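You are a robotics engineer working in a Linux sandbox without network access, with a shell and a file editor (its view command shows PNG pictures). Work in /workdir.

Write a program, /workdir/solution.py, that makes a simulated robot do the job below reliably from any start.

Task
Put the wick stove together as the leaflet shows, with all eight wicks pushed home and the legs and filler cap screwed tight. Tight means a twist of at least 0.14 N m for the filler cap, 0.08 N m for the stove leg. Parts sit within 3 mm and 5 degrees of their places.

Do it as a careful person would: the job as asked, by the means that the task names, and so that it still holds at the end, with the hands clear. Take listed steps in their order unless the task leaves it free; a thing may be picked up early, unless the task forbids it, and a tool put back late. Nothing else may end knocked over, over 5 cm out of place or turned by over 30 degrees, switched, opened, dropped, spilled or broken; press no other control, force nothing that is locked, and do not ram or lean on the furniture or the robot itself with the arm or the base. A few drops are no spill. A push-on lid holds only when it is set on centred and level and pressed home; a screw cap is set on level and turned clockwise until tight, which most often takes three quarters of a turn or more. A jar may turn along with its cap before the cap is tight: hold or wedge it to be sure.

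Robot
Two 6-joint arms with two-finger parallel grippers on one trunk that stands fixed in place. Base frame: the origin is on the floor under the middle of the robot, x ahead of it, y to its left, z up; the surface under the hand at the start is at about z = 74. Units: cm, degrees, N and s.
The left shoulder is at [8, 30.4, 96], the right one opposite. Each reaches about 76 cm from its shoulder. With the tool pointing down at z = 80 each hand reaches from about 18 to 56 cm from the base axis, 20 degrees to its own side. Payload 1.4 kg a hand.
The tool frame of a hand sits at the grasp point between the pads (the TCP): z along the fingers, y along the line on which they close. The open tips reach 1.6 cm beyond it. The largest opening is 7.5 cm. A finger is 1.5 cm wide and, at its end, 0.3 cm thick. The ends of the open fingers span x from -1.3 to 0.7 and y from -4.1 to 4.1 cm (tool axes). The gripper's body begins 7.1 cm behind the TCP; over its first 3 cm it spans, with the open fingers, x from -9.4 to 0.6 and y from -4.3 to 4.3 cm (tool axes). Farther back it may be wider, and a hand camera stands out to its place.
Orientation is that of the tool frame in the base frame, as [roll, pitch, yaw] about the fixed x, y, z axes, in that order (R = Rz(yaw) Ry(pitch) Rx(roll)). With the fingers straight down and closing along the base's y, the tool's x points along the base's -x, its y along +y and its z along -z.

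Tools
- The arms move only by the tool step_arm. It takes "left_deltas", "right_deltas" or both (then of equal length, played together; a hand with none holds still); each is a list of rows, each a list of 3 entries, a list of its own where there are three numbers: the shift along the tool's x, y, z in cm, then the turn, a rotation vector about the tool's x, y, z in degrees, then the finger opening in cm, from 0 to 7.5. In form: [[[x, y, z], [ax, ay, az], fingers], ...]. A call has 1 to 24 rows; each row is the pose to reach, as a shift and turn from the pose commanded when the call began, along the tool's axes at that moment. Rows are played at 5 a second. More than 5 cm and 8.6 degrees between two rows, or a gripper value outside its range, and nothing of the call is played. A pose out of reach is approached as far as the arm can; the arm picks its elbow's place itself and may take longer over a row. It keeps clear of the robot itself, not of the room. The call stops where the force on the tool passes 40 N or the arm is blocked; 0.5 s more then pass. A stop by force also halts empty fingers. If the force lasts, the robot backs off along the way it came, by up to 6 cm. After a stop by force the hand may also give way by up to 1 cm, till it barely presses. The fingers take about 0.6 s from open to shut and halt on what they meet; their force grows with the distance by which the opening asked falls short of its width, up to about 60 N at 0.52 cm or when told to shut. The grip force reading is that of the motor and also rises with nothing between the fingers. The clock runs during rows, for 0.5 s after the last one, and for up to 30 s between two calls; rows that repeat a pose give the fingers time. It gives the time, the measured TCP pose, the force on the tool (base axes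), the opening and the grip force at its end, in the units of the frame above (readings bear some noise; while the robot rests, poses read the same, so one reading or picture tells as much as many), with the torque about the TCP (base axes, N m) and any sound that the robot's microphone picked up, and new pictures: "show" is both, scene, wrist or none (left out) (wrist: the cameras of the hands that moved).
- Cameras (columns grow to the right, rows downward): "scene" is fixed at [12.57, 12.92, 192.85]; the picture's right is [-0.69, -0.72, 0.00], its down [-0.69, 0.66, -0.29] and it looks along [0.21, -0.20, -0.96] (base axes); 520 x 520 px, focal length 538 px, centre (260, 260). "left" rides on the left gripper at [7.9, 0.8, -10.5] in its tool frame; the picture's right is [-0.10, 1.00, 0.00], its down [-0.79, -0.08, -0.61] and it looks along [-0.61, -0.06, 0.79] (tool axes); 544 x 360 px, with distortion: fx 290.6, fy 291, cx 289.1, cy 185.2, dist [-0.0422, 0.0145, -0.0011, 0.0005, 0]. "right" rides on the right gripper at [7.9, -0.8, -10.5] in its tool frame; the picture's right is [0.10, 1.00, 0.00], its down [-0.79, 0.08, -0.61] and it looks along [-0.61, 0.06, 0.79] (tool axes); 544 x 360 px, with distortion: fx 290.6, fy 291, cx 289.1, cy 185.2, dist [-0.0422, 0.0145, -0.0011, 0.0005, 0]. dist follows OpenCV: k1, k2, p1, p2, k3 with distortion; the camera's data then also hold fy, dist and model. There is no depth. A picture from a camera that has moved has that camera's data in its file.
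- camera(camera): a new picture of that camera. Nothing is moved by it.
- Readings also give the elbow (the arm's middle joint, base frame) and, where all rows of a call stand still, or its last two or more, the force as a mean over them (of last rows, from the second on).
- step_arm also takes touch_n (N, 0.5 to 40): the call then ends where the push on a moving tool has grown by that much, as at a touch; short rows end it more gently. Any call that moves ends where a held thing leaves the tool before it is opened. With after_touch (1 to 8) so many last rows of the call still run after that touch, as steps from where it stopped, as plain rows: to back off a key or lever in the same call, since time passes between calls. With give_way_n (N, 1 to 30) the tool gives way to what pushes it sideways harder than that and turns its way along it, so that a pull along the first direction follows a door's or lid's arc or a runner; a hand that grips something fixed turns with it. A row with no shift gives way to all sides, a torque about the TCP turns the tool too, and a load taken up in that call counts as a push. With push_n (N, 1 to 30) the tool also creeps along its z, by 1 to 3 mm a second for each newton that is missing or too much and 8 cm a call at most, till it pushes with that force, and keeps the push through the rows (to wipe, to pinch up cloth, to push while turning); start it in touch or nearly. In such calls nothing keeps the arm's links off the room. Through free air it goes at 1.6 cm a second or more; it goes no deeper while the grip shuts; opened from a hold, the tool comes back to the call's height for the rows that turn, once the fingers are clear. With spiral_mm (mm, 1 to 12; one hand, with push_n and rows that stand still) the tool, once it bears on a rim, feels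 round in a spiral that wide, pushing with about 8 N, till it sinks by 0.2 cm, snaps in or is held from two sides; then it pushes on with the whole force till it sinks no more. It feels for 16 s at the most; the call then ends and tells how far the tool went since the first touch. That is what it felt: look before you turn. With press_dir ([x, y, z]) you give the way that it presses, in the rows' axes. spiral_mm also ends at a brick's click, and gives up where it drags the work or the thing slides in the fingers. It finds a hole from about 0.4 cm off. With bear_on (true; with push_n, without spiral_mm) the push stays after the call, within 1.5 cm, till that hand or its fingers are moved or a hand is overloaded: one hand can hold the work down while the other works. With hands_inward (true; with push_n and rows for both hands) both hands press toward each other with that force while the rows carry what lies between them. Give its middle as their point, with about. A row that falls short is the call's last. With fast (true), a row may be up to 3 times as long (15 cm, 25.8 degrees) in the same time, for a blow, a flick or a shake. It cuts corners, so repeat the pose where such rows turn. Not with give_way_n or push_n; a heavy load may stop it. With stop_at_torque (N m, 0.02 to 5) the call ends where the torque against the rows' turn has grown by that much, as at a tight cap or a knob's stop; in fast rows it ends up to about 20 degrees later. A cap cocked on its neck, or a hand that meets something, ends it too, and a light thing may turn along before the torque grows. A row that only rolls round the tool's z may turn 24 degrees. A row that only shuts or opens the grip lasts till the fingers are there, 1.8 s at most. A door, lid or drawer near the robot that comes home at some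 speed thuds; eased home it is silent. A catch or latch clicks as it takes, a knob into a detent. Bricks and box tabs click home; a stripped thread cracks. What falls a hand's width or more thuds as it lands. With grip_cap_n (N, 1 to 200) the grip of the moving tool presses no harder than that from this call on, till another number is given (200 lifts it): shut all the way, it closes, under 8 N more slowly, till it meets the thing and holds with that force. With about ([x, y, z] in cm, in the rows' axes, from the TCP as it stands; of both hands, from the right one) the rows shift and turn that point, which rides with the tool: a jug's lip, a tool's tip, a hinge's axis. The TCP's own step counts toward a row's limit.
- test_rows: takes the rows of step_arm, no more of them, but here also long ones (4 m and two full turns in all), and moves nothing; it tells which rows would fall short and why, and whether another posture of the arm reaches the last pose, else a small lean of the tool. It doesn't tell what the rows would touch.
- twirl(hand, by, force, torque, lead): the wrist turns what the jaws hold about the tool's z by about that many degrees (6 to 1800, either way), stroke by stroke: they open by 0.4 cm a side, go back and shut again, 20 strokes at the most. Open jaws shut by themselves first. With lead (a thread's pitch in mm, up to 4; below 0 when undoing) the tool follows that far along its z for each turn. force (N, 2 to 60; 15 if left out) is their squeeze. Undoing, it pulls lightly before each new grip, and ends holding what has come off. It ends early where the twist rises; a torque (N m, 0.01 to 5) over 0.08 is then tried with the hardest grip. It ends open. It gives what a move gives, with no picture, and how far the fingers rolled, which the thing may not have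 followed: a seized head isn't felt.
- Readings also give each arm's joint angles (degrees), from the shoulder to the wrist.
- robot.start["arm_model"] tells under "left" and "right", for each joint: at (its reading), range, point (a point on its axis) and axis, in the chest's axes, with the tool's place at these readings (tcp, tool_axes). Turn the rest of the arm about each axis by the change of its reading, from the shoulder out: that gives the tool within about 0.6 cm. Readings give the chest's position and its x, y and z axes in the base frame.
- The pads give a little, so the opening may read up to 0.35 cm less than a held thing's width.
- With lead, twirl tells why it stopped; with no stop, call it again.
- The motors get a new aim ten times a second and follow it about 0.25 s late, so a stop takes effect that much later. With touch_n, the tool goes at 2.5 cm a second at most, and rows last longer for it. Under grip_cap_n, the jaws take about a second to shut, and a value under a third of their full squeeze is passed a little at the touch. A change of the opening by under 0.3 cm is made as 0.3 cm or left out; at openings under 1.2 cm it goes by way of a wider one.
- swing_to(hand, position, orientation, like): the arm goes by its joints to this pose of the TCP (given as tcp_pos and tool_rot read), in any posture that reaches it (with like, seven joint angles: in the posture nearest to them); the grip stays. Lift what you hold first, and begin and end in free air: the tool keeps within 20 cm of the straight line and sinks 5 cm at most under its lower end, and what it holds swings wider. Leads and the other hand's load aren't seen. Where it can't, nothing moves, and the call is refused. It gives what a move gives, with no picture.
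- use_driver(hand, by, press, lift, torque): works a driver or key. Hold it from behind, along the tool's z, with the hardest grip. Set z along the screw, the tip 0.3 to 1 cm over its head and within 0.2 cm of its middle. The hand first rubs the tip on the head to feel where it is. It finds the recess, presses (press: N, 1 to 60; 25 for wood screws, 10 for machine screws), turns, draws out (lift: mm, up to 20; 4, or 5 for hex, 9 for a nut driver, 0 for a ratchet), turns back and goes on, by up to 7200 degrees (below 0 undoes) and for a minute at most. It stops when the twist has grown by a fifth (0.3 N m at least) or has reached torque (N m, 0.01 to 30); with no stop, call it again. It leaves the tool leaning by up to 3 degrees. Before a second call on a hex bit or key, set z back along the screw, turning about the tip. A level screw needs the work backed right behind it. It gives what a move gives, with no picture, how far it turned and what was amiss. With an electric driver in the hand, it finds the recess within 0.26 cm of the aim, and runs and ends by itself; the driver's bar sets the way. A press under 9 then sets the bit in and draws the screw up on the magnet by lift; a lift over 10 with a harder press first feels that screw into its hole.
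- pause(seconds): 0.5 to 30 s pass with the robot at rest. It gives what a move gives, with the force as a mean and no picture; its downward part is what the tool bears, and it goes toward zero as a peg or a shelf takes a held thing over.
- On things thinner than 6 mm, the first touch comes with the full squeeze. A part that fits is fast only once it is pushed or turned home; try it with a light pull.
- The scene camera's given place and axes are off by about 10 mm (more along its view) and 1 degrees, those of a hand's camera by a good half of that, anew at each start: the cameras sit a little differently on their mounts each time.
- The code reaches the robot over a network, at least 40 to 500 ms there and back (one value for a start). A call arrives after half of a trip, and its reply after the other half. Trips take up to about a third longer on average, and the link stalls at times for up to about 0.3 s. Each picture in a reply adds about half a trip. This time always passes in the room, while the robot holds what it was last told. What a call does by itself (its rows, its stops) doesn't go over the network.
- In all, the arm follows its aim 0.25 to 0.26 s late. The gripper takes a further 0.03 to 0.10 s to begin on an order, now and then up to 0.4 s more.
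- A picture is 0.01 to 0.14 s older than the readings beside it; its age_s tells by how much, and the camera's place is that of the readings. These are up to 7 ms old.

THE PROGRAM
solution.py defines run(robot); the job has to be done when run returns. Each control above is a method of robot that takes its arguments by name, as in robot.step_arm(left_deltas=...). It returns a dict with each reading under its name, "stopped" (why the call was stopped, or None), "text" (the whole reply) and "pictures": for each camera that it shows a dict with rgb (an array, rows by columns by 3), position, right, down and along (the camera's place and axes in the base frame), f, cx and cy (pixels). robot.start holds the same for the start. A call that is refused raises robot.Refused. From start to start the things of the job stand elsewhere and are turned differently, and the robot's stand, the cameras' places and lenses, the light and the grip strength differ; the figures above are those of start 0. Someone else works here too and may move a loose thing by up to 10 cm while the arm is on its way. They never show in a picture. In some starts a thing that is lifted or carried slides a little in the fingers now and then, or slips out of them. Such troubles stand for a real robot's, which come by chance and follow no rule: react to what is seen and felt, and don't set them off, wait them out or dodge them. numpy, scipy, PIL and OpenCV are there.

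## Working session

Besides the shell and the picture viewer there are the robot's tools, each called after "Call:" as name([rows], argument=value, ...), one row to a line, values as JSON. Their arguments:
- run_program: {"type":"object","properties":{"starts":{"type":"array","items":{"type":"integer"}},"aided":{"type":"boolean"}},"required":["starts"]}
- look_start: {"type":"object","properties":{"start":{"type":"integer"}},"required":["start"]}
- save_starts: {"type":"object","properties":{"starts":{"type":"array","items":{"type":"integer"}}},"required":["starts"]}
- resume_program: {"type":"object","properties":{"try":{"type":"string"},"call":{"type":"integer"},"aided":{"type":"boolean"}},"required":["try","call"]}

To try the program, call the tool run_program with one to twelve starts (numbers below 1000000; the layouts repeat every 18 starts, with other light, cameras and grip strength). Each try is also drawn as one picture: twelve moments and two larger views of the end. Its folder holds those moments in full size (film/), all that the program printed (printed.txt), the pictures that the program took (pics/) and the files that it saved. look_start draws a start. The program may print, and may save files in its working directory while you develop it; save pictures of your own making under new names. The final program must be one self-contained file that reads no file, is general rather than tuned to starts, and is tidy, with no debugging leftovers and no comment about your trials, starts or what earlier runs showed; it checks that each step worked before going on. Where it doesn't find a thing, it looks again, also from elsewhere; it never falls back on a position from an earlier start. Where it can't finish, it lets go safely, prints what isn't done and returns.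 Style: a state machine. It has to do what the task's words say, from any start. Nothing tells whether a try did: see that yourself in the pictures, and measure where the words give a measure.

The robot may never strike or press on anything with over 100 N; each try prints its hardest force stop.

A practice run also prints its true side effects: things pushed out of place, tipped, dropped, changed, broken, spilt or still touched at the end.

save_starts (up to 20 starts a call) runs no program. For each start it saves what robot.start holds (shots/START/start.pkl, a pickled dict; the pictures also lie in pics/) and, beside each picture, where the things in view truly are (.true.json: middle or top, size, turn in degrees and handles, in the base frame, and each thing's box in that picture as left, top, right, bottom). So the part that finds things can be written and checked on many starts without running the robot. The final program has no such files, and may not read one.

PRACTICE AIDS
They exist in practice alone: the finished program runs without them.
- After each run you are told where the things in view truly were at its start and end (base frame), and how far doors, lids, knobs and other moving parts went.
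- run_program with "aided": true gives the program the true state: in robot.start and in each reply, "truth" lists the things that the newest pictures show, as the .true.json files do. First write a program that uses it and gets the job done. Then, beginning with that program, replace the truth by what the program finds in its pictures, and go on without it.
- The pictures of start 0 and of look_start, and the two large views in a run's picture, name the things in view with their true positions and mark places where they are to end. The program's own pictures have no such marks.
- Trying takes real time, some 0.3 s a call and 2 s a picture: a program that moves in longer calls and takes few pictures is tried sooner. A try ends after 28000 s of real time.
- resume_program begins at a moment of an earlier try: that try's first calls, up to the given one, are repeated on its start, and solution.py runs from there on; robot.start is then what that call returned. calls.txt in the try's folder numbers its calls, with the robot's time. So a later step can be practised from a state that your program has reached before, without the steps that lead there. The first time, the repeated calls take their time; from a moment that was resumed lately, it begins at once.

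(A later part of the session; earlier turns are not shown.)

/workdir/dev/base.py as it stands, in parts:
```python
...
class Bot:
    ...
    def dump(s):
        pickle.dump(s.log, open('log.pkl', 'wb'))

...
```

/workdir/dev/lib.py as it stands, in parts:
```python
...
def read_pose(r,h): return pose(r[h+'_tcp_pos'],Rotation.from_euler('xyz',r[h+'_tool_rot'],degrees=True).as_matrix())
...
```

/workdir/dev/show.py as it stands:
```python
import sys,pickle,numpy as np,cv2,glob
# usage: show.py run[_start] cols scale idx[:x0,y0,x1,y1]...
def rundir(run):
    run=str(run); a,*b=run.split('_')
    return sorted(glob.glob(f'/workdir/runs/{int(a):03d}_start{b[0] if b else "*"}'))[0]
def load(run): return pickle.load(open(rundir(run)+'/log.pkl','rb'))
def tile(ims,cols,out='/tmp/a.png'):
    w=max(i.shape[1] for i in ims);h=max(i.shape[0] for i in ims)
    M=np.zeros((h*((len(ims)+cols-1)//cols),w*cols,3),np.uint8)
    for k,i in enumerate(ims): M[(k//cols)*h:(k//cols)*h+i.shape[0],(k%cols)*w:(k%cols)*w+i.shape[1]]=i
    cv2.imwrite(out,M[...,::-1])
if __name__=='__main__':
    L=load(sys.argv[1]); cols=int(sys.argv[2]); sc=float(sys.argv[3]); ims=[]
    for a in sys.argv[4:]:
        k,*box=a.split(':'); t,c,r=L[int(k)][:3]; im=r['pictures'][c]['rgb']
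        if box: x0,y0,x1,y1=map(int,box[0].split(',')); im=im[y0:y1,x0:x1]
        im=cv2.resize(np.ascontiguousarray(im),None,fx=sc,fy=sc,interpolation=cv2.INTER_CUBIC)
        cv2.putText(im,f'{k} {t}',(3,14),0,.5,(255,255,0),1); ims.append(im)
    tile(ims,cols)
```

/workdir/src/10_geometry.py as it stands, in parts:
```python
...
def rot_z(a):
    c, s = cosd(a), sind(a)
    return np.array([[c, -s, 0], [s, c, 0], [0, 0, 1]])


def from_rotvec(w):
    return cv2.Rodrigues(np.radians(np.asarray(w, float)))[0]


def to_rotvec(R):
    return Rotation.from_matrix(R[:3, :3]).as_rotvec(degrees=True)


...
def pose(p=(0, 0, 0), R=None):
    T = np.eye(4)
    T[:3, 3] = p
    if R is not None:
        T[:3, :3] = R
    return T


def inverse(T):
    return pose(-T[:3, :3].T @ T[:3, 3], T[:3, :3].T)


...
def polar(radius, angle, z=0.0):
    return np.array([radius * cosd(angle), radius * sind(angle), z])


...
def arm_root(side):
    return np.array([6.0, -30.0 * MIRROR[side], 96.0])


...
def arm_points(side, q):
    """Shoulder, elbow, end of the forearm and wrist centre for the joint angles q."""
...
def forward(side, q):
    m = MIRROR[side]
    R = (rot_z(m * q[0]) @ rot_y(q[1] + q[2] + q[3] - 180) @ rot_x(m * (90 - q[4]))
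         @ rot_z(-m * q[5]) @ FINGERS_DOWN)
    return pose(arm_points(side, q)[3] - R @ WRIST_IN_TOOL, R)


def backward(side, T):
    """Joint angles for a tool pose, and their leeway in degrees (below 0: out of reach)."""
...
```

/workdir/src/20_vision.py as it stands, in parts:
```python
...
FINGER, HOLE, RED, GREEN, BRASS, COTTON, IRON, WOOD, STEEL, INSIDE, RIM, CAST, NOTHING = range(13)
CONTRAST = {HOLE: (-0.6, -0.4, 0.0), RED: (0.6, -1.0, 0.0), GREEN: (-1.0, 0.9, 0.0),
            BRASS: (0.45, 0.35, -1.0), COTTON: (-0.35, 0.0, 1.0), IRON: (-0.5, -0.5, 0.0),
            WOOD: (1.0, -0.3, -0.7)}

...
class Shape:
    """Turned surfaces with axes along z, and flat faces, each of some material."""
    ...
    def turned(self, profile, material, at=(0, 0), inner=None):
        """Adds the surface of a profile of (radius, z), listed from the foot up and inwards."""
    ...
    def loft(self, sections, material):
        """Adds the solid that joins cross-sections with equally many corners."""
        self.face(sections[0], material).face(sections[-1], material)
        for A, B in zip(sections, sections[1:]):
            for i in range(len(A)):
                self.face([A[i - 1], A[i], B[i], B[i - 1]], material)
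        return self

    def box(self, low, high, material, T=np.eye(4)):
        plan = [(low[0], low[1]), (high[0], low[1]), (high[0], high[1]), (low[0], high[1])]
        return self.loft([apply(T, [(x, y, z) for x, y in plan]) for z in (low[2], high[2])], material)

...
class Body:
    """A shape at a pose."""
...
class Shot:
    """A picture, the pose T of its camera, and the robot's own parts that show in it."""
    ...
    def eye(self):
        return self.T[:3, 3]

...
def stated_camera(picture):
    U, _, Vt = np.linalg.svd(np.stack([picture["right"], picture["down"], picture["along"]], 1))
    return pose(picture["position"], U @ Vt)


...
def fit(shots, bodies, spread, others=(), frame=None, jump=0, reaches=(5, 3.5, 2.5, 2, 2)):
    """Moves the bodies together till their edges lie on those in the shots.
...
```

View /tmp/a.png

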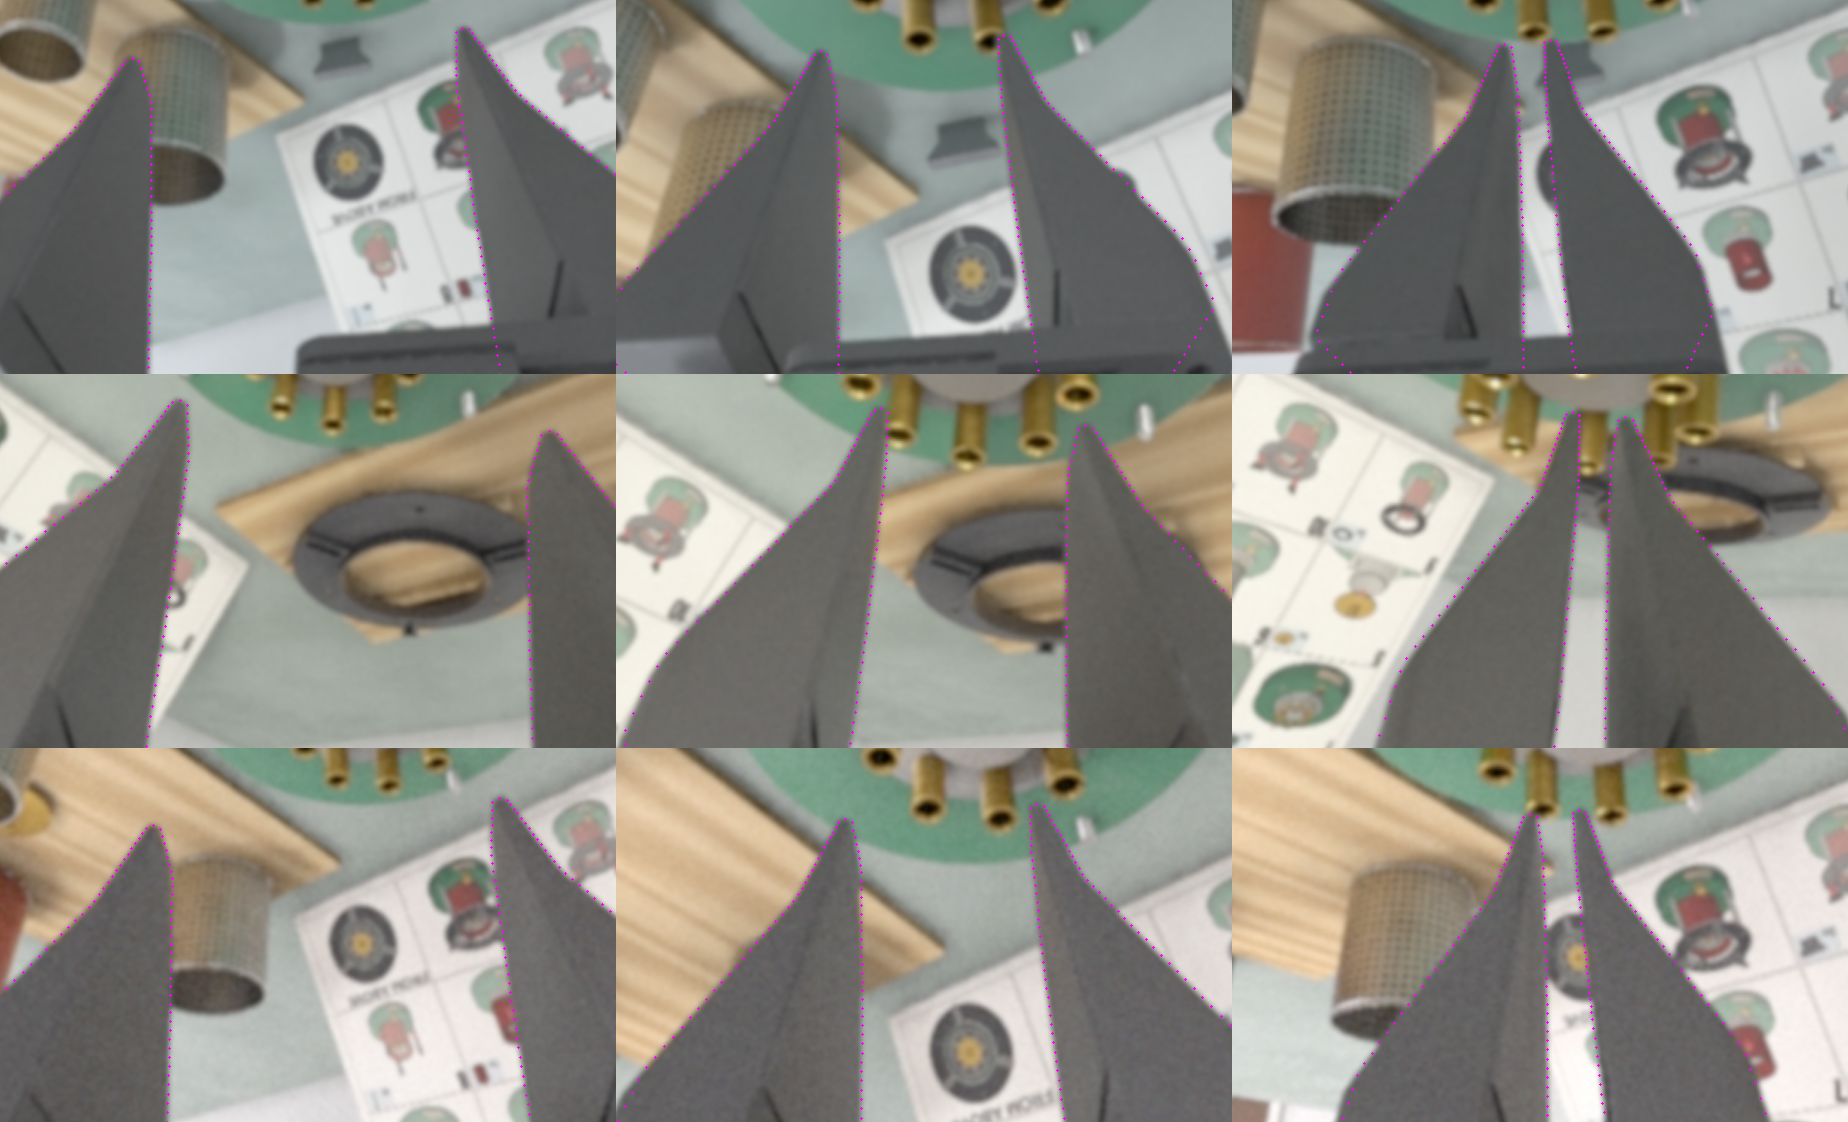

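```bash
cd /workdir && cat > src/25_parts.py <<'E'
# ---------------------------------------------------------------------------------------------
# The gripper and the parts. A part's frame lies in the middle of its foot, z up.
# ---------------------------------------------------------------------------------------------

# Cross-sections of a finger: front (x, z), back (x, z), and its inner and outer face's y.
FINGER_SECTIONS = [((0.53, 1.63), (-0.77, 1.46), 0.0, 0.28), ((0.54, -1.05), (-3.1, -1.14), 0.09, 0.75),
                   ((0.54, -4.92), (-5.77, -4.13), 0.33, 2.36), ((0.54, -6.0), (-8.2, -5.9), 0.42, 2.43)]
FINGER_SHAPES = {
    side: Shape(0.2).loft([[(xf, side * inner, zf), (xf, side * outer, zf),
                            (xb, side * (inner + 0.1), zb), (xb, side * inner, zb)]
                           for (xf, zf), (xb, zb), inner, outer in FINGER_SECTIONS], FINGER)
    for side in (-1, 1)}
PALM = Shape().box((-9.4, -7, -14), (0.9, 7, -5.6), FINGER)


def gripper_bodies(tool, opening):
    fingers = [Body(shape, tool @ pose((0, side * opening / 2, 0))) for side, shape in FINGER_SHAPES.items()]
    return fingers + [Body(PALM, tool)]


TUBES = [polar(3.4, 22.5 + 45 * k, 10.0) for k in range(8)]
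STUDS = [polar(8.68, 120 * k, 6.8) for k in range(3)]
NECK = np.array([-8.0, 0.0, 6.65])
TANK_TOP = 5.6


def tank_shape():
    shape = Shape(0.35).turned([(10, 0), (10, 5.2), (9.4, TANK_TOP), (0, TANK_TOP)], GREEN)
    shape.turned([(5.35, TANK_TOP), (5.35, 6.18), (5.05, 6.4), (3.95, 6.4), (3.95, 7.48),
                  (2.4, 7.48), (2.4, 8.4), (0, 8.4)], STEEL)
    for x, y, z in TUBES:
        shape.turned([(0.575, 7.48), (0.575, z), (0.38, z)], BRASS, (x, y))
        shape.turned([(0.38, z), (0, z)], HOLE, (x, y))
    shape.turned([(1.06, TANK_TOP), (1.06, NECK[2]), (0.78, NECK[2])], BRASS, NECK)
    shape.turned([(0.78, NECK[2]), (0, NECK[2])], HOLE, NECK)
    for x, y, z in STUDS:
        shape.turned([(0.31, TANK_TOP), (0.31, z), (0, z)], STEEL, (x, y))
    return shape


TANK = tank_shape()
E
python3 - <<'E'
import re
s=open('/workdir/src/20_vision.py').read()
s=s.replace("CONTRAST = {HOLE: (-0.6, -0.4, 0.0), RED: (0.6, -1.0, 0.0), GREEN: (-1.0, 0.9, 0.0),\n            BRASS: (0.45, 0.35, -1.0), COTTON: (-0.35, 0.0, 1.0), IRON: (-0.5, -0.5, 0.0),\n            WOOD: (1.0, -0.3, -0.7)}",
"CONTRAST = {FINGER: (-0.5, -0.5, -0.5), HOLE: (-0.6, -0.4, 0.0), RED: (0.6, -1.0, 0.0),\n            GREEN: (-1.0, 0.9, 0.0), BRASS: (0.45, 0.35, -1.0), COTTON: (-0.35, 0.0, 1.0),\n            IRON: (-0.5, -0.5, 0.0), WOOD: (1.0, -0.3, -0.7)}")
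open('/workdir/src/20_vision.py','w').write(s)
E
cat > dev/t_err.py <<'E'
exec(open('/workdir/dev/lib.py').read())
def truth_tank(L):
    t=[t for t in L[0][2]['truth'] if t['name']=='stove tank'][0]
    return pose([*t['centre'][:2],74],rot_z(t['yaw']+90))
old=pickle.load(open('/tmp/tankfits.pkl','rb')); out={}
for s in (1,2,9,10):
    L=load(f'6_{s}'); T0=truth_tank(L)
    for h in ('left','right'):
        R=[r for t,c,r in L if c==h and t=='cal']
        stated=inverse(read_pose(R[0],h))@stated_camera(R[0]['pictures'][h])
        shots=[Shot(r['pictures'][h],stated) for r in R if r[h+'_opening']>7.4]
        B=gripper_bodies(np.eye(4),7.5)
        F=fit(shots,B[:2],[.4,.4,.4,.4,.4,.4],B[2:],frame=pose(shots[0].eye),jump=24,reaches=(10,6,4,3,2,2))
        mount=inverse(F.motion)@stated; print(s,h,'%.2f'%F.agreement,mount[:3,3]-stated[:3,3],to_rotvec(F.motion))
        rows=[]; good=None
        for i,t,c,T,a in old[s]:
            if c!=h: continue
            r=L[i][2]; tool=read_pose(r,h)
            sh=Shot(r['pictures'][h],tool@stated,gripper_bodies(tool@stated@inverse(mount),r[h+'_opening']))
            best=None
            for Ti in ([T] if a>.72 else [T,good]):
                b=Body(TANK,Ti.copy()); F=fit([sh],[b],[1,1,1,3,3,3],frame=pose(b.place+[0,0,8]),jump=0 if a>.72 else 20,reaches=(4,3,2.5,2,2))
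                if best is None or F.agreement>best[0]: best=(F.agreement,b.T)
            if best[0]>.72: good=best[1]
            true=T0@inverse(best[1])@tool@stated@inverse(mount)
            rows.append((t,best[0],tool,true,np.array(r[h+'_joint angles'])[[0,1,3,4,5,6]],r))
        out[s,h]=[(a,b,c,d,e) for a,b,c,d,e,f in rows]
        for t,a,tool,true,q,r in rows:
            if s in(1,10) and (t=='cal' or s==1): print('  ',t,'%.2f'%a,true[:3,3]-tool[:3,3],to_rotvec(inverse(tool)@true),q if t=='cal' else tool[:3,3])
pickle.dump(out,open('/tmp/poses.pkl','wb'))
E
python3 dev/t_err.py
```

```text
1 left 0.87 [ 0.21  0.74 -0.82] [ 0.34  0.21 -0.23]
   cal 0.97 [-0.32 -0.5   0.85] [-1.39 -3.13  3.29] [27.8 19.6 81.7 63.7 89.9  0.9]
   cal 0.94 [-0.28 -0.72  0.46] [-1.65 -2.99  3.39] [27.9 48.7 49.6 76.5 90.2  1. ]
   cal 0.93 [-0.23 -0.52  0.81] [-1.37 -2.74  3.17] [28.2 26.  89.8 44.2 90.4  1. ]
   cal 0.90 [-0.36 -0.39  1.06] [-1.31 -2.81  3.14] [ 28.3  13.3 115.4  16.6  90.6   1. ]
   cal 0.88 [-0.7  -0.85  0.94] [ 1.19 -2.71  1.96] [ 39.7  17.5 106.1  30.7 115.3  41.8]
   cal 0.90 [ 0.01 -0.03  0.91] [-2.77 -1.13  4.34] [ 15.9  15.8 108.5  30.   65.9 -39.6]
   cal 0.96 [-0.53 -0.86  0.56] [ 2.48 -1.78  2.32] [ 33.1  43.5  55.5  77.  104.8  75.2]
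   cal 0.90 [ 0.17 -0.59  0.57] [-3.27  0.5   4.22] [ 21.3  39.2  63.1  73.9  75.3 -74.8]
   cal 0.87 [-0.43 -0.39  1.24] [-1.33 -2.93  3.17] [ 28.7 -11.4 127.   29.4  90.5   1.1]
   cal 0.84 [-0.37 -0.43  1.12] [-1.6  -2.89  3.09] [ 28.7  -4.5 120.5  43.8  91.1   1.7]
   cal 0.81 [-0.97 -1.03  1.16] [ 1.13 -2.54  2.22] [ 49.6  -3.8 116.9  45.6 111.5  43.7]
   cal 0.86 [-0.15  0.35  1.18] [-3.06 -1.12  4.26] [  6.6  -7.1 119.5  45.5  69.7 -40.9]
   cal 0.88 [-0.46 -0.5   1.11] [-1.24 -2.91  3.38] [ 28.6   6.1 120.2  18.7  90.4   1. ]
1 right 0.93 [ 0.37  0.01 -0.1 ] [ 0.12 -0.11  0.52]
   cal 0.95 [-0.05 -0.96 -0.36] [1.1  3.17 0.82] [43.9 56.1 37.4 65.9 90.2  0.8]
   cal 0.88 [ 0.05 -1.1  -0.71] [1.22 3.14 0.84] [44.2 34.6 85.  26.  90.7  1. ]
   cal 0.89 [-0.08 -0.96 -0.52] [-0.74  3.03  1.96] [ 34.4  36.7  77.7  38.4  66.5 -38.2]
   cal 0.88 [ 0.15 -0.94 -0.56] [ 2.47  1.91 -0.52] [ 53.4  40.2  72.   41.4 114.1  39.1]
   cal 0.85 [-0.15 -1.05 -0.46] [1.23 3.24 0.81] [ 44.2  11.1 104.8  29.3  90.5   1. ]
   cal 0.91 [-0.19 -1.11 -0.06] [1.05 3.15 0.97] [44.2 17.6 95.3 46.9 90.2  1. ]
   cal 0.87 [-0.31 -1.08 -0.14] [-0.49  3.12  1.83] [ 28.8  13.6  98.7  43.5  72.  -35. ]
   cal 0.85 [-0.02 -0.99 -0.24] [ 2.42  2.16 -0.16] [ 59.7  16.2  94.   46.3 109.1  36.9]
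   cal 0.89 [-0.05 -1.01 -0.64] [1.22 3.14 0.87] [44.  28.  91.6 25.6 90.7  1.2]
   fine 0.88 [-0.05 -1.   -0.65] [1.23 3.13 0.87] [41.16  3.81 90.2 ]
   fine 0.90 [-0.03 -1.05 -0.63] [1.19 3.15 0.85] [41.25  3.94 90.26]
   fine 0.89 [-0.05 -0.96 -0.63] [1.14 3.19 0.75] [41.25  3.83 90.2 ]
   fine 0.90 [-0.08 -0.97 -0.65] [1.2  3.05 0.76] [41.37  3.94 90.27]
   fine 0.88 [-0.07 -0.99 -0.68] [1.19 3.14 0.75] [41.28  3.87 90.18]
   fine 0.89 [-0.07 -0.99 -0.67] [1.19 3.16 0.77] [41.28  3.87 90.17]
   fine 0.88 [-0.08 -0.99 -0.67] [1.22 3.15 0.79] [41.28  3.87 90.17]
   fine 0.87 [-0.04 -1.02 -0.7 ] [1.14 3.17 0.79] [41.21  3.88 90.23]
   fine 0.87 [-0.1  -0.95 -0.65] [1.14 3.11 0.76] [41.37  3.9  90.3 ]
   fine 0.89 [-0.05 -0.99 -0.65] [1.15 3.19 0.82] [41.24  3.88 90.2 ]
   fine 0.89 [-0.02 -1.04 -0.65] [1.15 3.2  0.82] [41.22  3.94 90.2 ]
   fine 0.88 [ 0.01 -1.08 -0.65] [1.22 3.19 0.9 ] [41.18  3.98 90.2 ]
   fine 0.90 [ 0.03 -1.07 -0.62] [1.18 3.14 0.87] [41.17  4.09 90.19]
   fine 0.90 [ 0.04 -1.07 -0.64] [1.17 3.13 0.86] [41.17  4.09 90.2 ]
   fine 0.91 [ 0.03 -1.07 -0.63] [1.18 3.14 0.87] [41.17  4.09 90.2 ]
   fine 0.89 [ 0.02 -1.05 -0.67] [1.12 3.16 0.79] [41.12  4.01 90.13]
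   fine 0.90 [-0.07 -0.95 -0.68] [1.05 3.14 0.71] [41.21  3.9  90.14]
   fine 0.90 [-0.09 -0.95 -0.68] [1.08 3.24 0.7 ] [41.13  3.82 90.03]
   fine 0.90 [-0.01 -1.06 -0.66] [1.09 3.14 0.79] [41.16  4.02 90.17]
   fine 0.89 [-0.1  -0.96 -0.68] [1.09 3.16 0.72] [41.18  3.87 90.1 ]
   fine 0.89 [-0.1  -0.96 -0.68] [1.09 3.17 0.72] [41.18  3.87 90.1 ]
   fine 0.88 [-0.09 -0.96 -0.69] [1.08 3.21 0.72] [41.18  3.88 90.16]
   fine 0.89 [-0.09 -0.96 -0.69] [1.07 3.21 0.73] [41.18  3.88 90.16]
   fine 0.89 [-0.09 -0.96 -0.69] [1.07 3.2  0.73] [41.18  3.88 90.16]
   fine 0.89 [-0.09 -0.97 -0.69] [1.04 3.19 0.71] [41.18  3.88 90.16]
   fine 0.90 [-0.08 -0.97 -0.69] [1.04 3.19 0.71] [41.18  3.88 90.16]
   fine 0.88 [-0.03 -1.03 -0.71] [1.13 3.21 0.8 ] [41.1   3.93 90.15]
   fine 0.90 [-0.04 -1.02 -0.68] [1.12 3.2  0.8 ] [41.09  3.9  90.06]
   fine 0.90 [-0.04 -1.02 -0.7 ] [1.13 3.2  0.8 ] [41.08  3.89 90.22]
   fine 0.89 [-0.03 -1.03 -0.64] [1.1  3.11 0.77] [41.11  3.93 90.23]
2 left 0.92 [-0.14  0.1   0.18] [-0.01 -0.19 -0.14]
2 right 0.91 [-0.56 -0.59  0.44] [-0.24  0.24 -0.12]
9 left 0.88 [ 0.43 -0.53 -0.12] [-0.11  0.44 -0.35]
9 right 0.90 [ 0.16 -0.36 -0.49] [0.03 0.04 0.04]
10 left 0.91 [0.22 0.14 0.  ] [-0.28 -0.22  0.16]
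   cal 0.95 [-0.5  -0.2   0.58] [ 0.53 -1.43  1.95] [ 34.1   4.7 100.5  59.7  90.2   1.1]
   cal 0.96 [-0.29 -0.22  0.4 ] [ 0.57 -1.41  1.73] [33.6 30.7 79.5 64.7 90.3  1.1]
   cal 0.93 [-0.31 -0.05  0.52] [ 0.41 -1.14  1.73] [ 33.7  12.3 107.7  40.2  90.4   1.1]
   cal 0.87 [-0.41  0.02  0.5 ] [ 0.26 -1.31  1.79] [ 34.3  -0.4 131.4  13.6  91.    1.6]
   cal 0.89 [-0.59 -0.26  0.36] [ 1.07 -0.33  1.31] [ 47.5   4.9 121.   29.7 115.7  44.1]
   cal 0.89 [-0.21  0.09  0.62] [-0.55 -1.36  2.43] [ 19.3   2.3 124.3  27.8  65.1 -41.8]
   cal 0.96 [-0.48 -0.35  0.44] [1.37 0.4  1.24] [ 39.4  27.   82.   67.7 104.6  76.1]
   cal 0.88 [-0.04 -0.25  0.46] [-1.29 -0.81  2.28] [ 26.2  23.1  87.9  65.1  75.7 -75.4]
   cal 0.85 [-0.67 -0.11  0.63] [ 0.32 -1.39  1.88] [ 34.5 -27.5 137.8  34.5  90.7   1.6]
   cal 0.85 [-0.65 -0.1   0.64] [ 0.52 -1.37  1.73] [ 34.8 -19.7 132.1  47.5  91.1   2.1]
   cal 0.79 [-0.98 -0.37  0.48] [ 1.09 -0.09  1.47] [ 61.9 -16.7 126.8  51.1 113.6  50.3]
   cal 0.83 [-0.48  0.46  0.72] [-1.05 -1.76  2.38] [  5.8 -20.  129.1  51.2  67.4 -47.4]
   cal 0.87 [-0.5  -0.09  0.53] [ 0.39 -1.35  1.91] [ 34.3  -8.  134.   19.1  90.5   1.3]
10 right 0.89 [ 0.37 -0.3  -0.81] [ 0.12 -0.39  0.36]
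   cal 0.95 [ 0.05 -0.97 -0.24] [ 1.04  2.94 -0.12] [50.1 30.8 65.9 68.  90.4  1.3]
   cal 0.93 [ 0.1  -1.01 -0.45] [ 1.11  3.31 -0.36] [49.7 36.8 72.2 50.8 90.3  1.1]
   cal 0.89 [ 0.1  -1.1  -0.84] [ 0.94  3.33 -0.53] [ 49.7  22.9 102.8  19.6  90.6   0.6]
   cal 0.90 [ 0.1  -1.03 -0.53] [-0.94  2.75  0.7 ] [ 38.9  24.7  95.9  32.5  66.2 -39.1]
   cal 0.88 [ 0.25 -1.11 -0.78] [ 2.49  2.05 -1.67] [ 59.9  27.3  92.3  34.5 113.7  39.9]
   cal 0.87 [-0.06 -1.12 -0.55] [ 1.03  3.11 -0.62] [ 50.8  -0.8 118.   27.8  91.9   2. ]
   cal 0.90 [-0.08 -1.19 -0.17] [ 1.    3.11 -0.34] [ 50.1   5.8 109.8  44.5  90.5   1.3]
   cal 0.86 [-0.05 -1.17 -0.01] [-0.88  2.7   0.81] [ 31.2   2.2 111.4  43.1  70.1 -38.3]
   cal 0.86 [ 0.19 -1.26 -0.52] [ 2.83  1.99 -1.35] [ 68.5   5.  107.8  44.9 110.7  40.3]
   cal 0.92 [ 0.09 -1.14 -0.78] [ 1.01  3.24 -0.54] [ 50.   16.5 107.7  21.   90.8   1.3]
```

```bash
cd /workdir && cat > dev/t_err2.py <<'E'
exec(open('/workdir/dev/lib.py').read())
D=pickle.load(open('/tmp/poses.pkl','rb'))
def model(h,tool,x,prev,kind):
    q,_=backward(h,tool); dq=x[:6].copy()
    P=arm_points(h,q); out=np.hypot(*(np.vstack([P,tool[:3,3]])[:,:2]-arm_root(h)[:2]).T); com=.6*out[3]+.4*out[4]
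    if 'g' in kind:
        dq[1]+=x[12]*(.25*out[1]+.25*out[2]+.5*com-25)/25; dq[2]+=x[13]*(.3*out[2]+.7*com-out[1]-25)/25; dq[3]+=x[14]*(com-out[2])/10
    if 'b' in kind: dq+=x[15:21]*np.sign(q-prev)
    if 's' in kind: dq+=x[21:27]*(q-[30,20,95,40,90,0])/57
    T=forward(h,q+dq)@inverse(forward(h,q))@tool
    return T@pose(x[6:9],from_rotvec(x[9:12]))
sig=np.r_[[1.5]*6,[.4]*3,[1]*3,[.5]*3,[.15]*6,[.5]*6]
for kind in ('','g','b','gb','gbs'):
  allr=[];X=[]
  for (s,h),rows in D.items():
    rows=[r for r in rows if r[0]=='cal']; Q=[r[4] for r in rows]; prev=[np.array([-30,-5,100,78,87,-33.])]+Q[:-1]
    use=[(r,p) for r,p in zip(rows,prev) if r[1]>.72]
    def res(x):
        o=[]
        for r,p in use:
            T=model(h,r[2],x,p,kind); o.append(np.r_[T[:3,3]-r[3][:3,3],to_rotvec(T[:3,:3]@r[3][:3,:3].T)])
        return np.array(o)
    sol=least_squares(lambda x:np.r_[(res(x)/[.08,.08,.08,.2,.2,.2]).ravel(),x/sig],np.zeros(27)); allr.append(res(sol.x)); X.append(sol.x)
    if kind in('','gb'): print(s,h,sol.x[:12 if kind=='' else 21])
  print(repr(kind),np.vstack(allr).std(0),np.abs(np.vstack(allr)).max(0)); print('  mean',np.mean(X,0)); print('  std ',np.std(X,0))
E
python3 dev/t_err2.py
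```

```text
1 left [ 1.39 -0.79  0.82 -2.56  1.19 -1.39  0.37 -0.09 -0.87 -0.73 -0.21  0.66]
1 right [-0.6   1.06 -0.74  2.36  0.81  0.23 -0.04  0.01 -0.29 -0.01  0.53  0.1 ]
2 left [-1.35  1.48 -1.27  3.18  0.27  0.21 -0.09  0.07  0.04  0.04  0.28 -0.12]
2 right [ 0.4   0.64 -0.46  1.4   2.63 -2.2   0.01 -0.17 -0.22  0.13  0.17 -0.9 ]
9 left [ 0.04  0.59 -0.63  0.93  0.49 -2.92  0.08 -0.11 -0.37 -0.51  0.14  1.35]
9 right [-0.82 -0.26  0.31 -0.2  -2.68 -1.65  0.25 -0.15 -0.38  0.23  0.03 -0.66]
10 left [ 0.17 -0.65  0.76 -1.27 -0.82 -1.14  0.25 -0.1  -0.65 -0.45 -0.13  0.55]
10 right [-0.68  1.31 -0.85  2.51  0.49 -0.7   0.02 -0.1  -0.25  0.18  0.21 -0.26]
'' [0.14 0.15 0.19 0.2  0.16 0.14] [0.39 0.6  0.55 0.81 0.53 0.35]
  mean [-0.18  0.42 -0.26  0.79  0.3  -1.19  0.11 -0.08 -0.37 -0.14  0.13  0.09  0.    0.    0.    0.    0.    0.    0.    0.    0.    0.    0.    0.    0.    0.    0.  ]
  std  [0.8  0.83 0.73 1.87 1.44 1.03 0.15 0.07 0.26 0.34 0.22 0.69 0.   0.   0.   0.   0.   0.   0.   0.   0.   0.   0.   0.   0.   0.   0.  ]
'g' [0.12 0.15 0.12 0.2  0.2  0.14] [0.34 0.54 0.33 0.73 0.77 0.35]
  mean [-0.18  0.22 -0.38  0.86  0.29 -1.19  0.15 -0.08 -0.26 -0.13  0.17  0.09  0.27  0.14  0.32  0.    0.    0.    0.    0.    0.    0.    0.    0.    0.    0.    0.  ]
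  std  [0.81 1.14 0.82 1.8  1.45 1.03 0.17 0.08 0.16 0.34 0.16 0.69 0.77 0.18 0.12 0.   0.   0.   0.   0.   0.   0.   0.   0.   0.   0.   0.  ]
'b' [0.13 0.15 0.18 0.22 0.16 0.14] [0.4  0.58 0.49 0.99 0.52 0.31]
  mean [-0.18  0.47 -0.3   0.83  0.32 -1.19  0.11 -0.09 -0.39 -0.14  0.08  0.1   0.    0.   -0.   -0.04 -0.01 -0.03  0.01 -0.07 -0.02  0.    0.    0.    0.    0.    0.  ]
  std  [0.81 0.77 0.72 1.87 1.45 1.03 0.15 0.09 0.3  0.33 0.3  0.7  0.   0.   0.   0.07 0.04 0.07 0.04 0.11 0.04 0.   0.   0.   0.   0.   0.  ]
1 left [ 1.41 -1.69  0.83 -2.31  1.3  -1.39  0.44 -0.13 -0.55 -0.69 -0.05  0.68  1.54  0.01  0.51 -0.07 -0.03 -0.06  0.02 -0.16  0.01]
1 right [-0.59  0.92 -0.84  2.45  0.82  0.24  0.   -0.   -0.2  -0.02  0.58  0.11  0.13  0.21  0.1   0.01  0.05  0.1   0.07 -0.01 -0.05]
2 left [-1.36  1.76 -1.56  3.17  0.25  0.21 -0.08  0.07  0.01  0.01  0.05 -0.13 -1.23 -0.24  0.44 -0.02 -0.01 -0.06 -0.05 -0.03 -0.06]
2 right [ 0.39  0.65 -0.71  1.44  2.64 -2.21  0.06 -0.15 -0.13  0.11  0.14 -0.91 -0.07  0.36  0.46  0.02 -0.03 -0.02  0.04 -0.03 -0.03]
9 left [ 0.02  0.43 -0.74  0.9   0.57 -2.91  0.12 -0.15 -0.3  -0.4   0.21  1.37  0.27  0.34  0.33 -0.01 -0.04 -0.05  0.05  0.02 -0.01]
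9 right [-0.82 -0.66  0.15 -0.06 -2.71 -1.66  0.31 -0.18 -0.19  0.3   0.09 -0.65  0.63  0.19  0.4  -0.02  0.02  0.03  0.1  -0.1  -0.05]
10 left [ 0.16 -0.91  0.54 -1.02 -0.72 -1.12  0.32 -0.14 -0.45 -0.35 -0.07  0.57  1.    0.12  0.62 -0.05  0.   -0.03  0.07 -0.06  0.  ]
10 right [-0.69  1.27 -1.17  2.59  0.54 -0.67  0.08 -0.08 -0.13  0.12  0.2  -0.26  0.02  0.38  0.55  0.    0.01 -0.03  0.05 -0.01  0.05]
'gb' [0.11 0.15 0.11 0.21 0.2  0.13] [0.32 0.52 0.3  0.83 0.78 0.31]
  mean [-0.18  0.22 -0.44  0.89  0.33 -1.19  0.16 -0.1  -0.24 -0.12  0.14  0.1   0.29  0.17  0.43 -0.02 -0.   -0.02  0.04 -0.05 -0.02  0.    0.    0.    0.    0.    0.  ]
  std  [0.81 1.11 0.79 1.79 1.46 1.03 0.17 0.08 0.17 0.31 0.19 0.7  0.77 0.2  0.15 0.03 0.03 0.05 0.04 0.05 0.04 0.   0.   0.   0.   0.   0.  ]
'gbs' [0.09 0.11 0.1  0.2  0.18 0.12] [0.23 0.39 0.27 0.82 0.63 0.36]
  mean [-0.23  0.08 -0.52  1.19  0.32 -1.19  0.13 -0.1  -0.14 -0.1   0.15  0.1   0.44  0.11  0.17 -0.03 -0.   -0.03  0.01 -0.02  0.01  0.52  0.39  0.6   0.08  0.01  0.01]
  std  [0.82 1.11 0.95 1.81 1.44 1.03 0.11 0.09 0.13 0.29 0.27 0.7  0.16 0.04 0.58 0.04 0.03 0.03 0.06 0.03 0.03 0.42 0.25 0.6  0.28 0.4  0.15]
```

```bash
cd /workdir
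python3 dev/show.py 5 3 1.2 14 15 16 17 18 19 20 21 && ls runs/005_start3/film
```

```text
00_0s.png
01_5s.png
02_16s.png
03_22s.png
04_27s.png
05_38s.png
06_44s.png
07_54s.png
08_60s.png
09_66s.png
10_78s.png
11_79s.png
```

View /tmp/a.png

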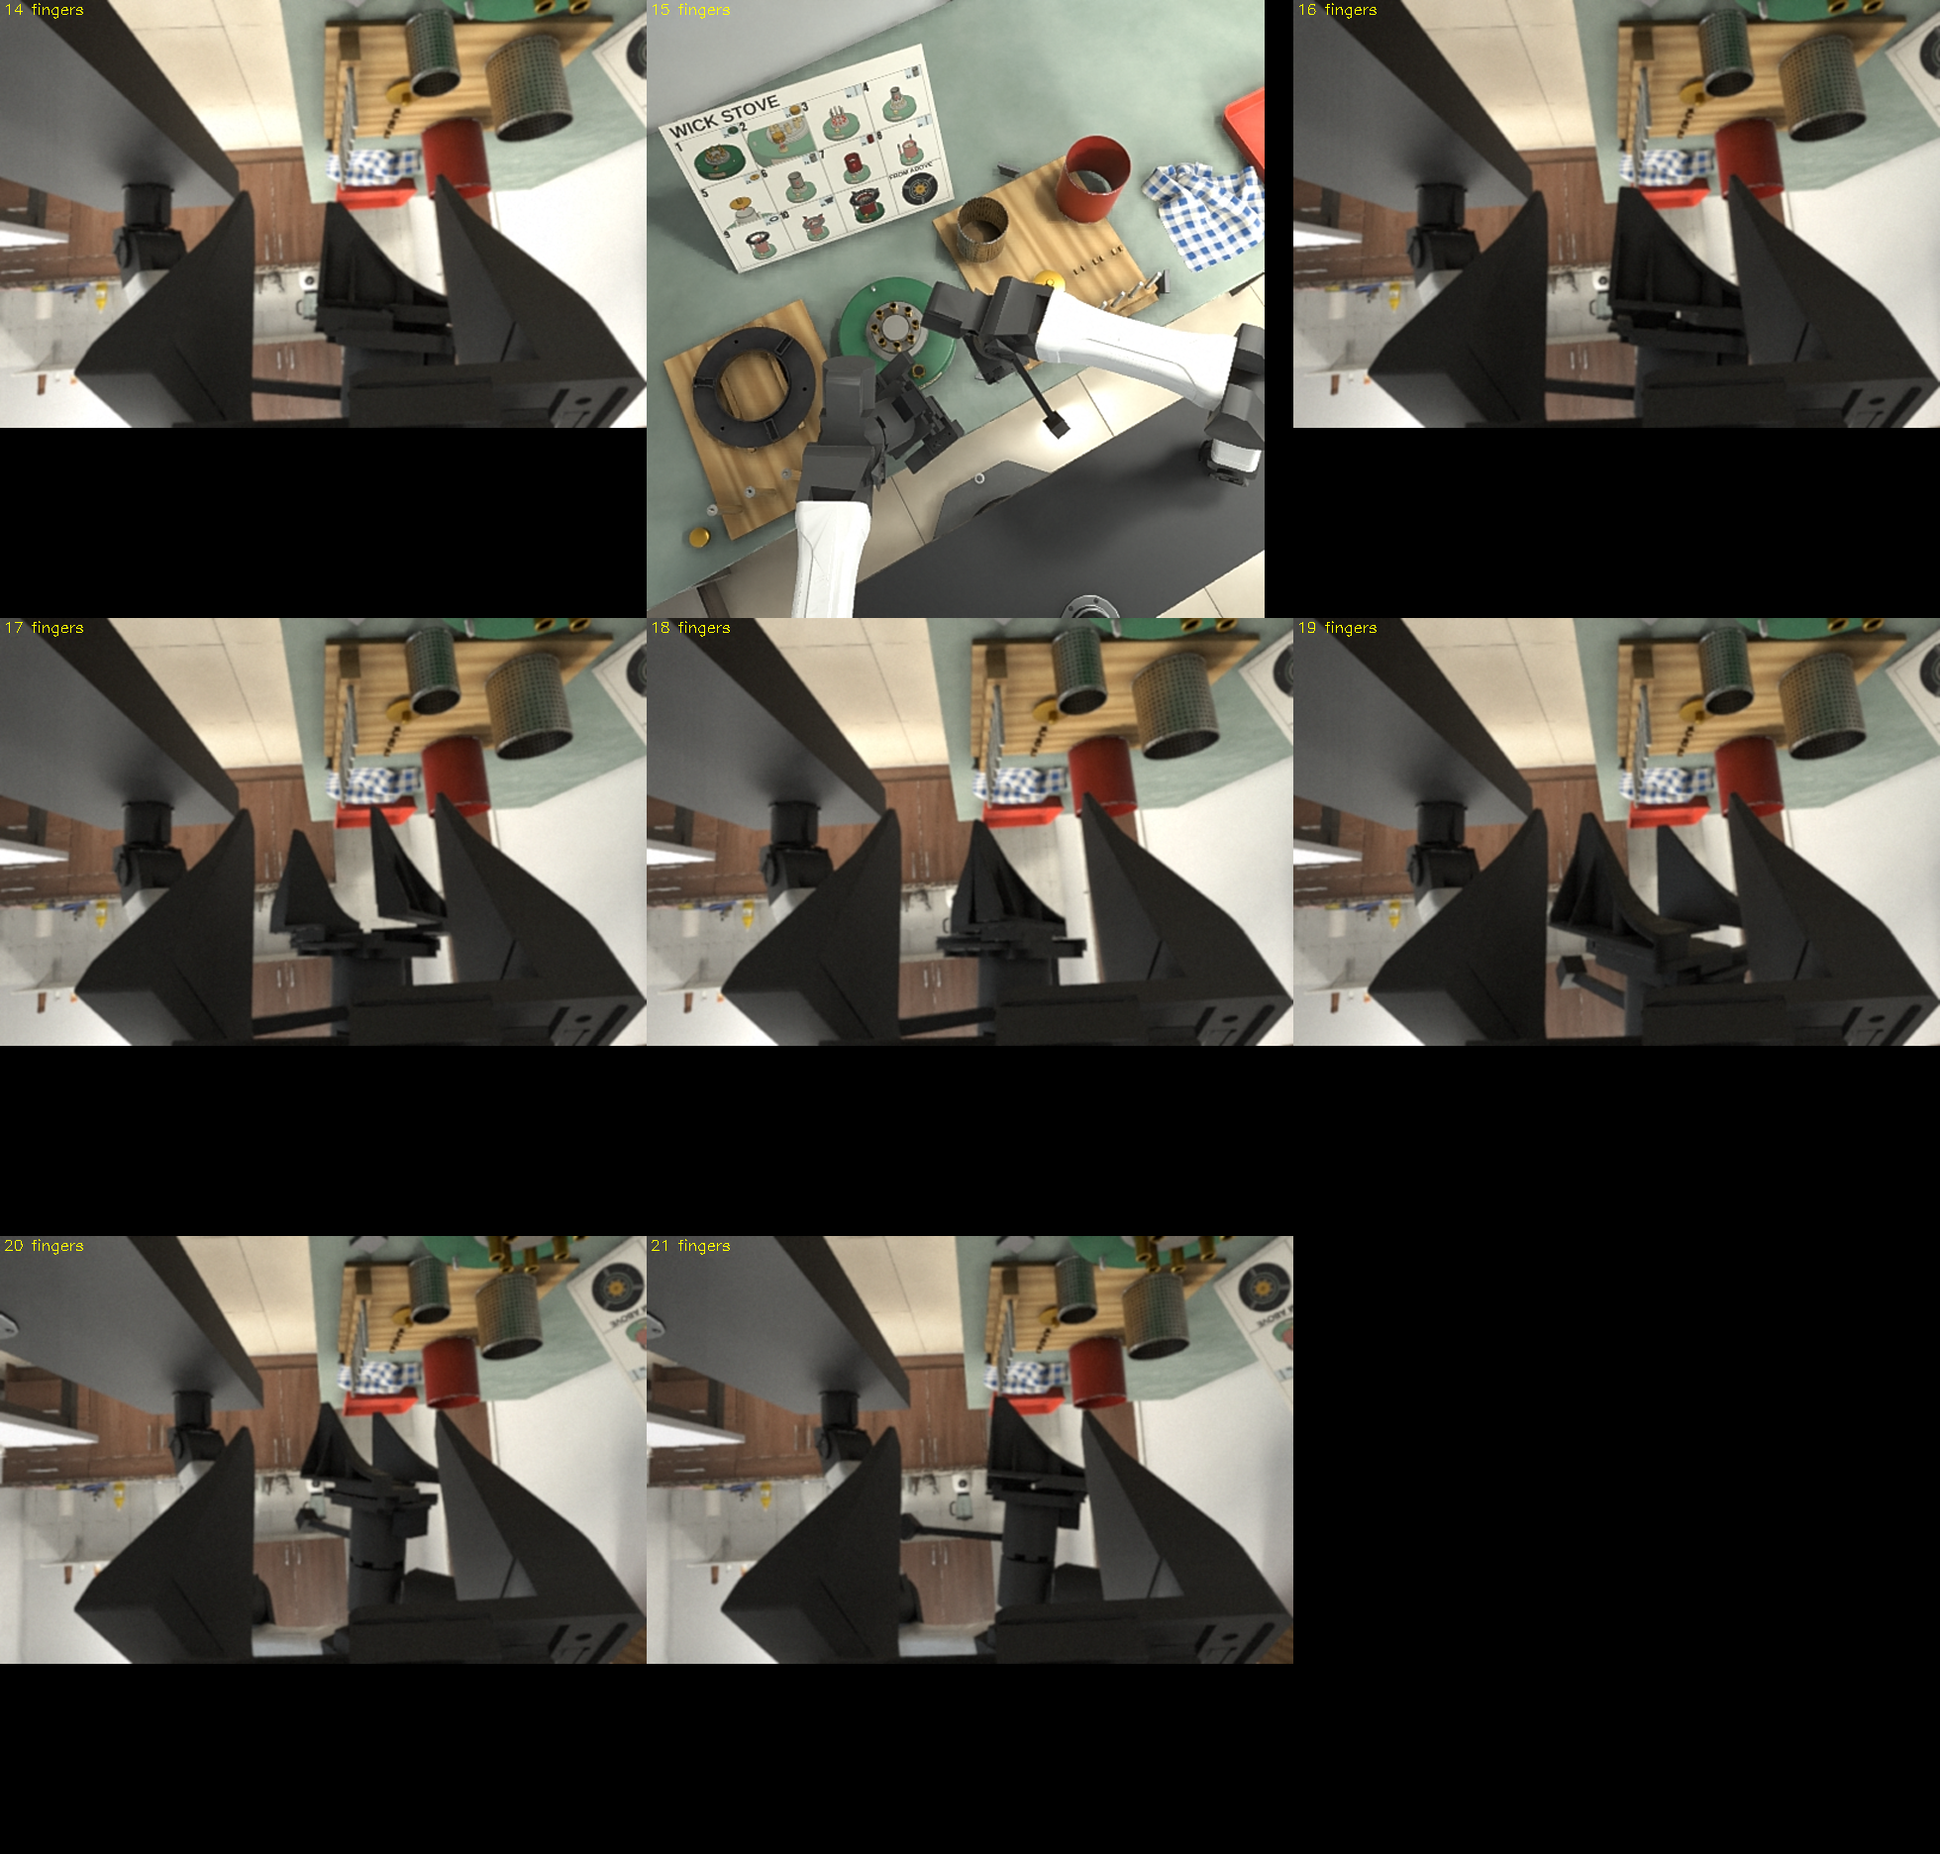

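```bash
cd /workdir && python3 - <<'E'
exec(open('/workdir/dev/lib.py').read())
L=load(4)
def crop(i,box,sc,g=1):
    t,c,r=L[i]; im=r['pictures'][c]['rgb'][box[1]:box[3],box[0]:box[2]]
    im=(255*(im/255.)**g).astype(np.uint8)
    im=cv2.resize(np.ascontiguousarray(im),None,fx=sc,fy=sc,interpolation=cv2.INTER_CUBIC); cv2.putText(im,f'{i} {t}',(3,14),0,.5,(255,255,0),1); return im
tile([crop(14,(130,0,490,230),2.6,.5),crop(13,(110,0,470,230),2.6,.5),crop(17,(190,0,430,155),3.9),crop(19,(190,10,430,165),3.9)],2)
E
```

```text
(no output)
```

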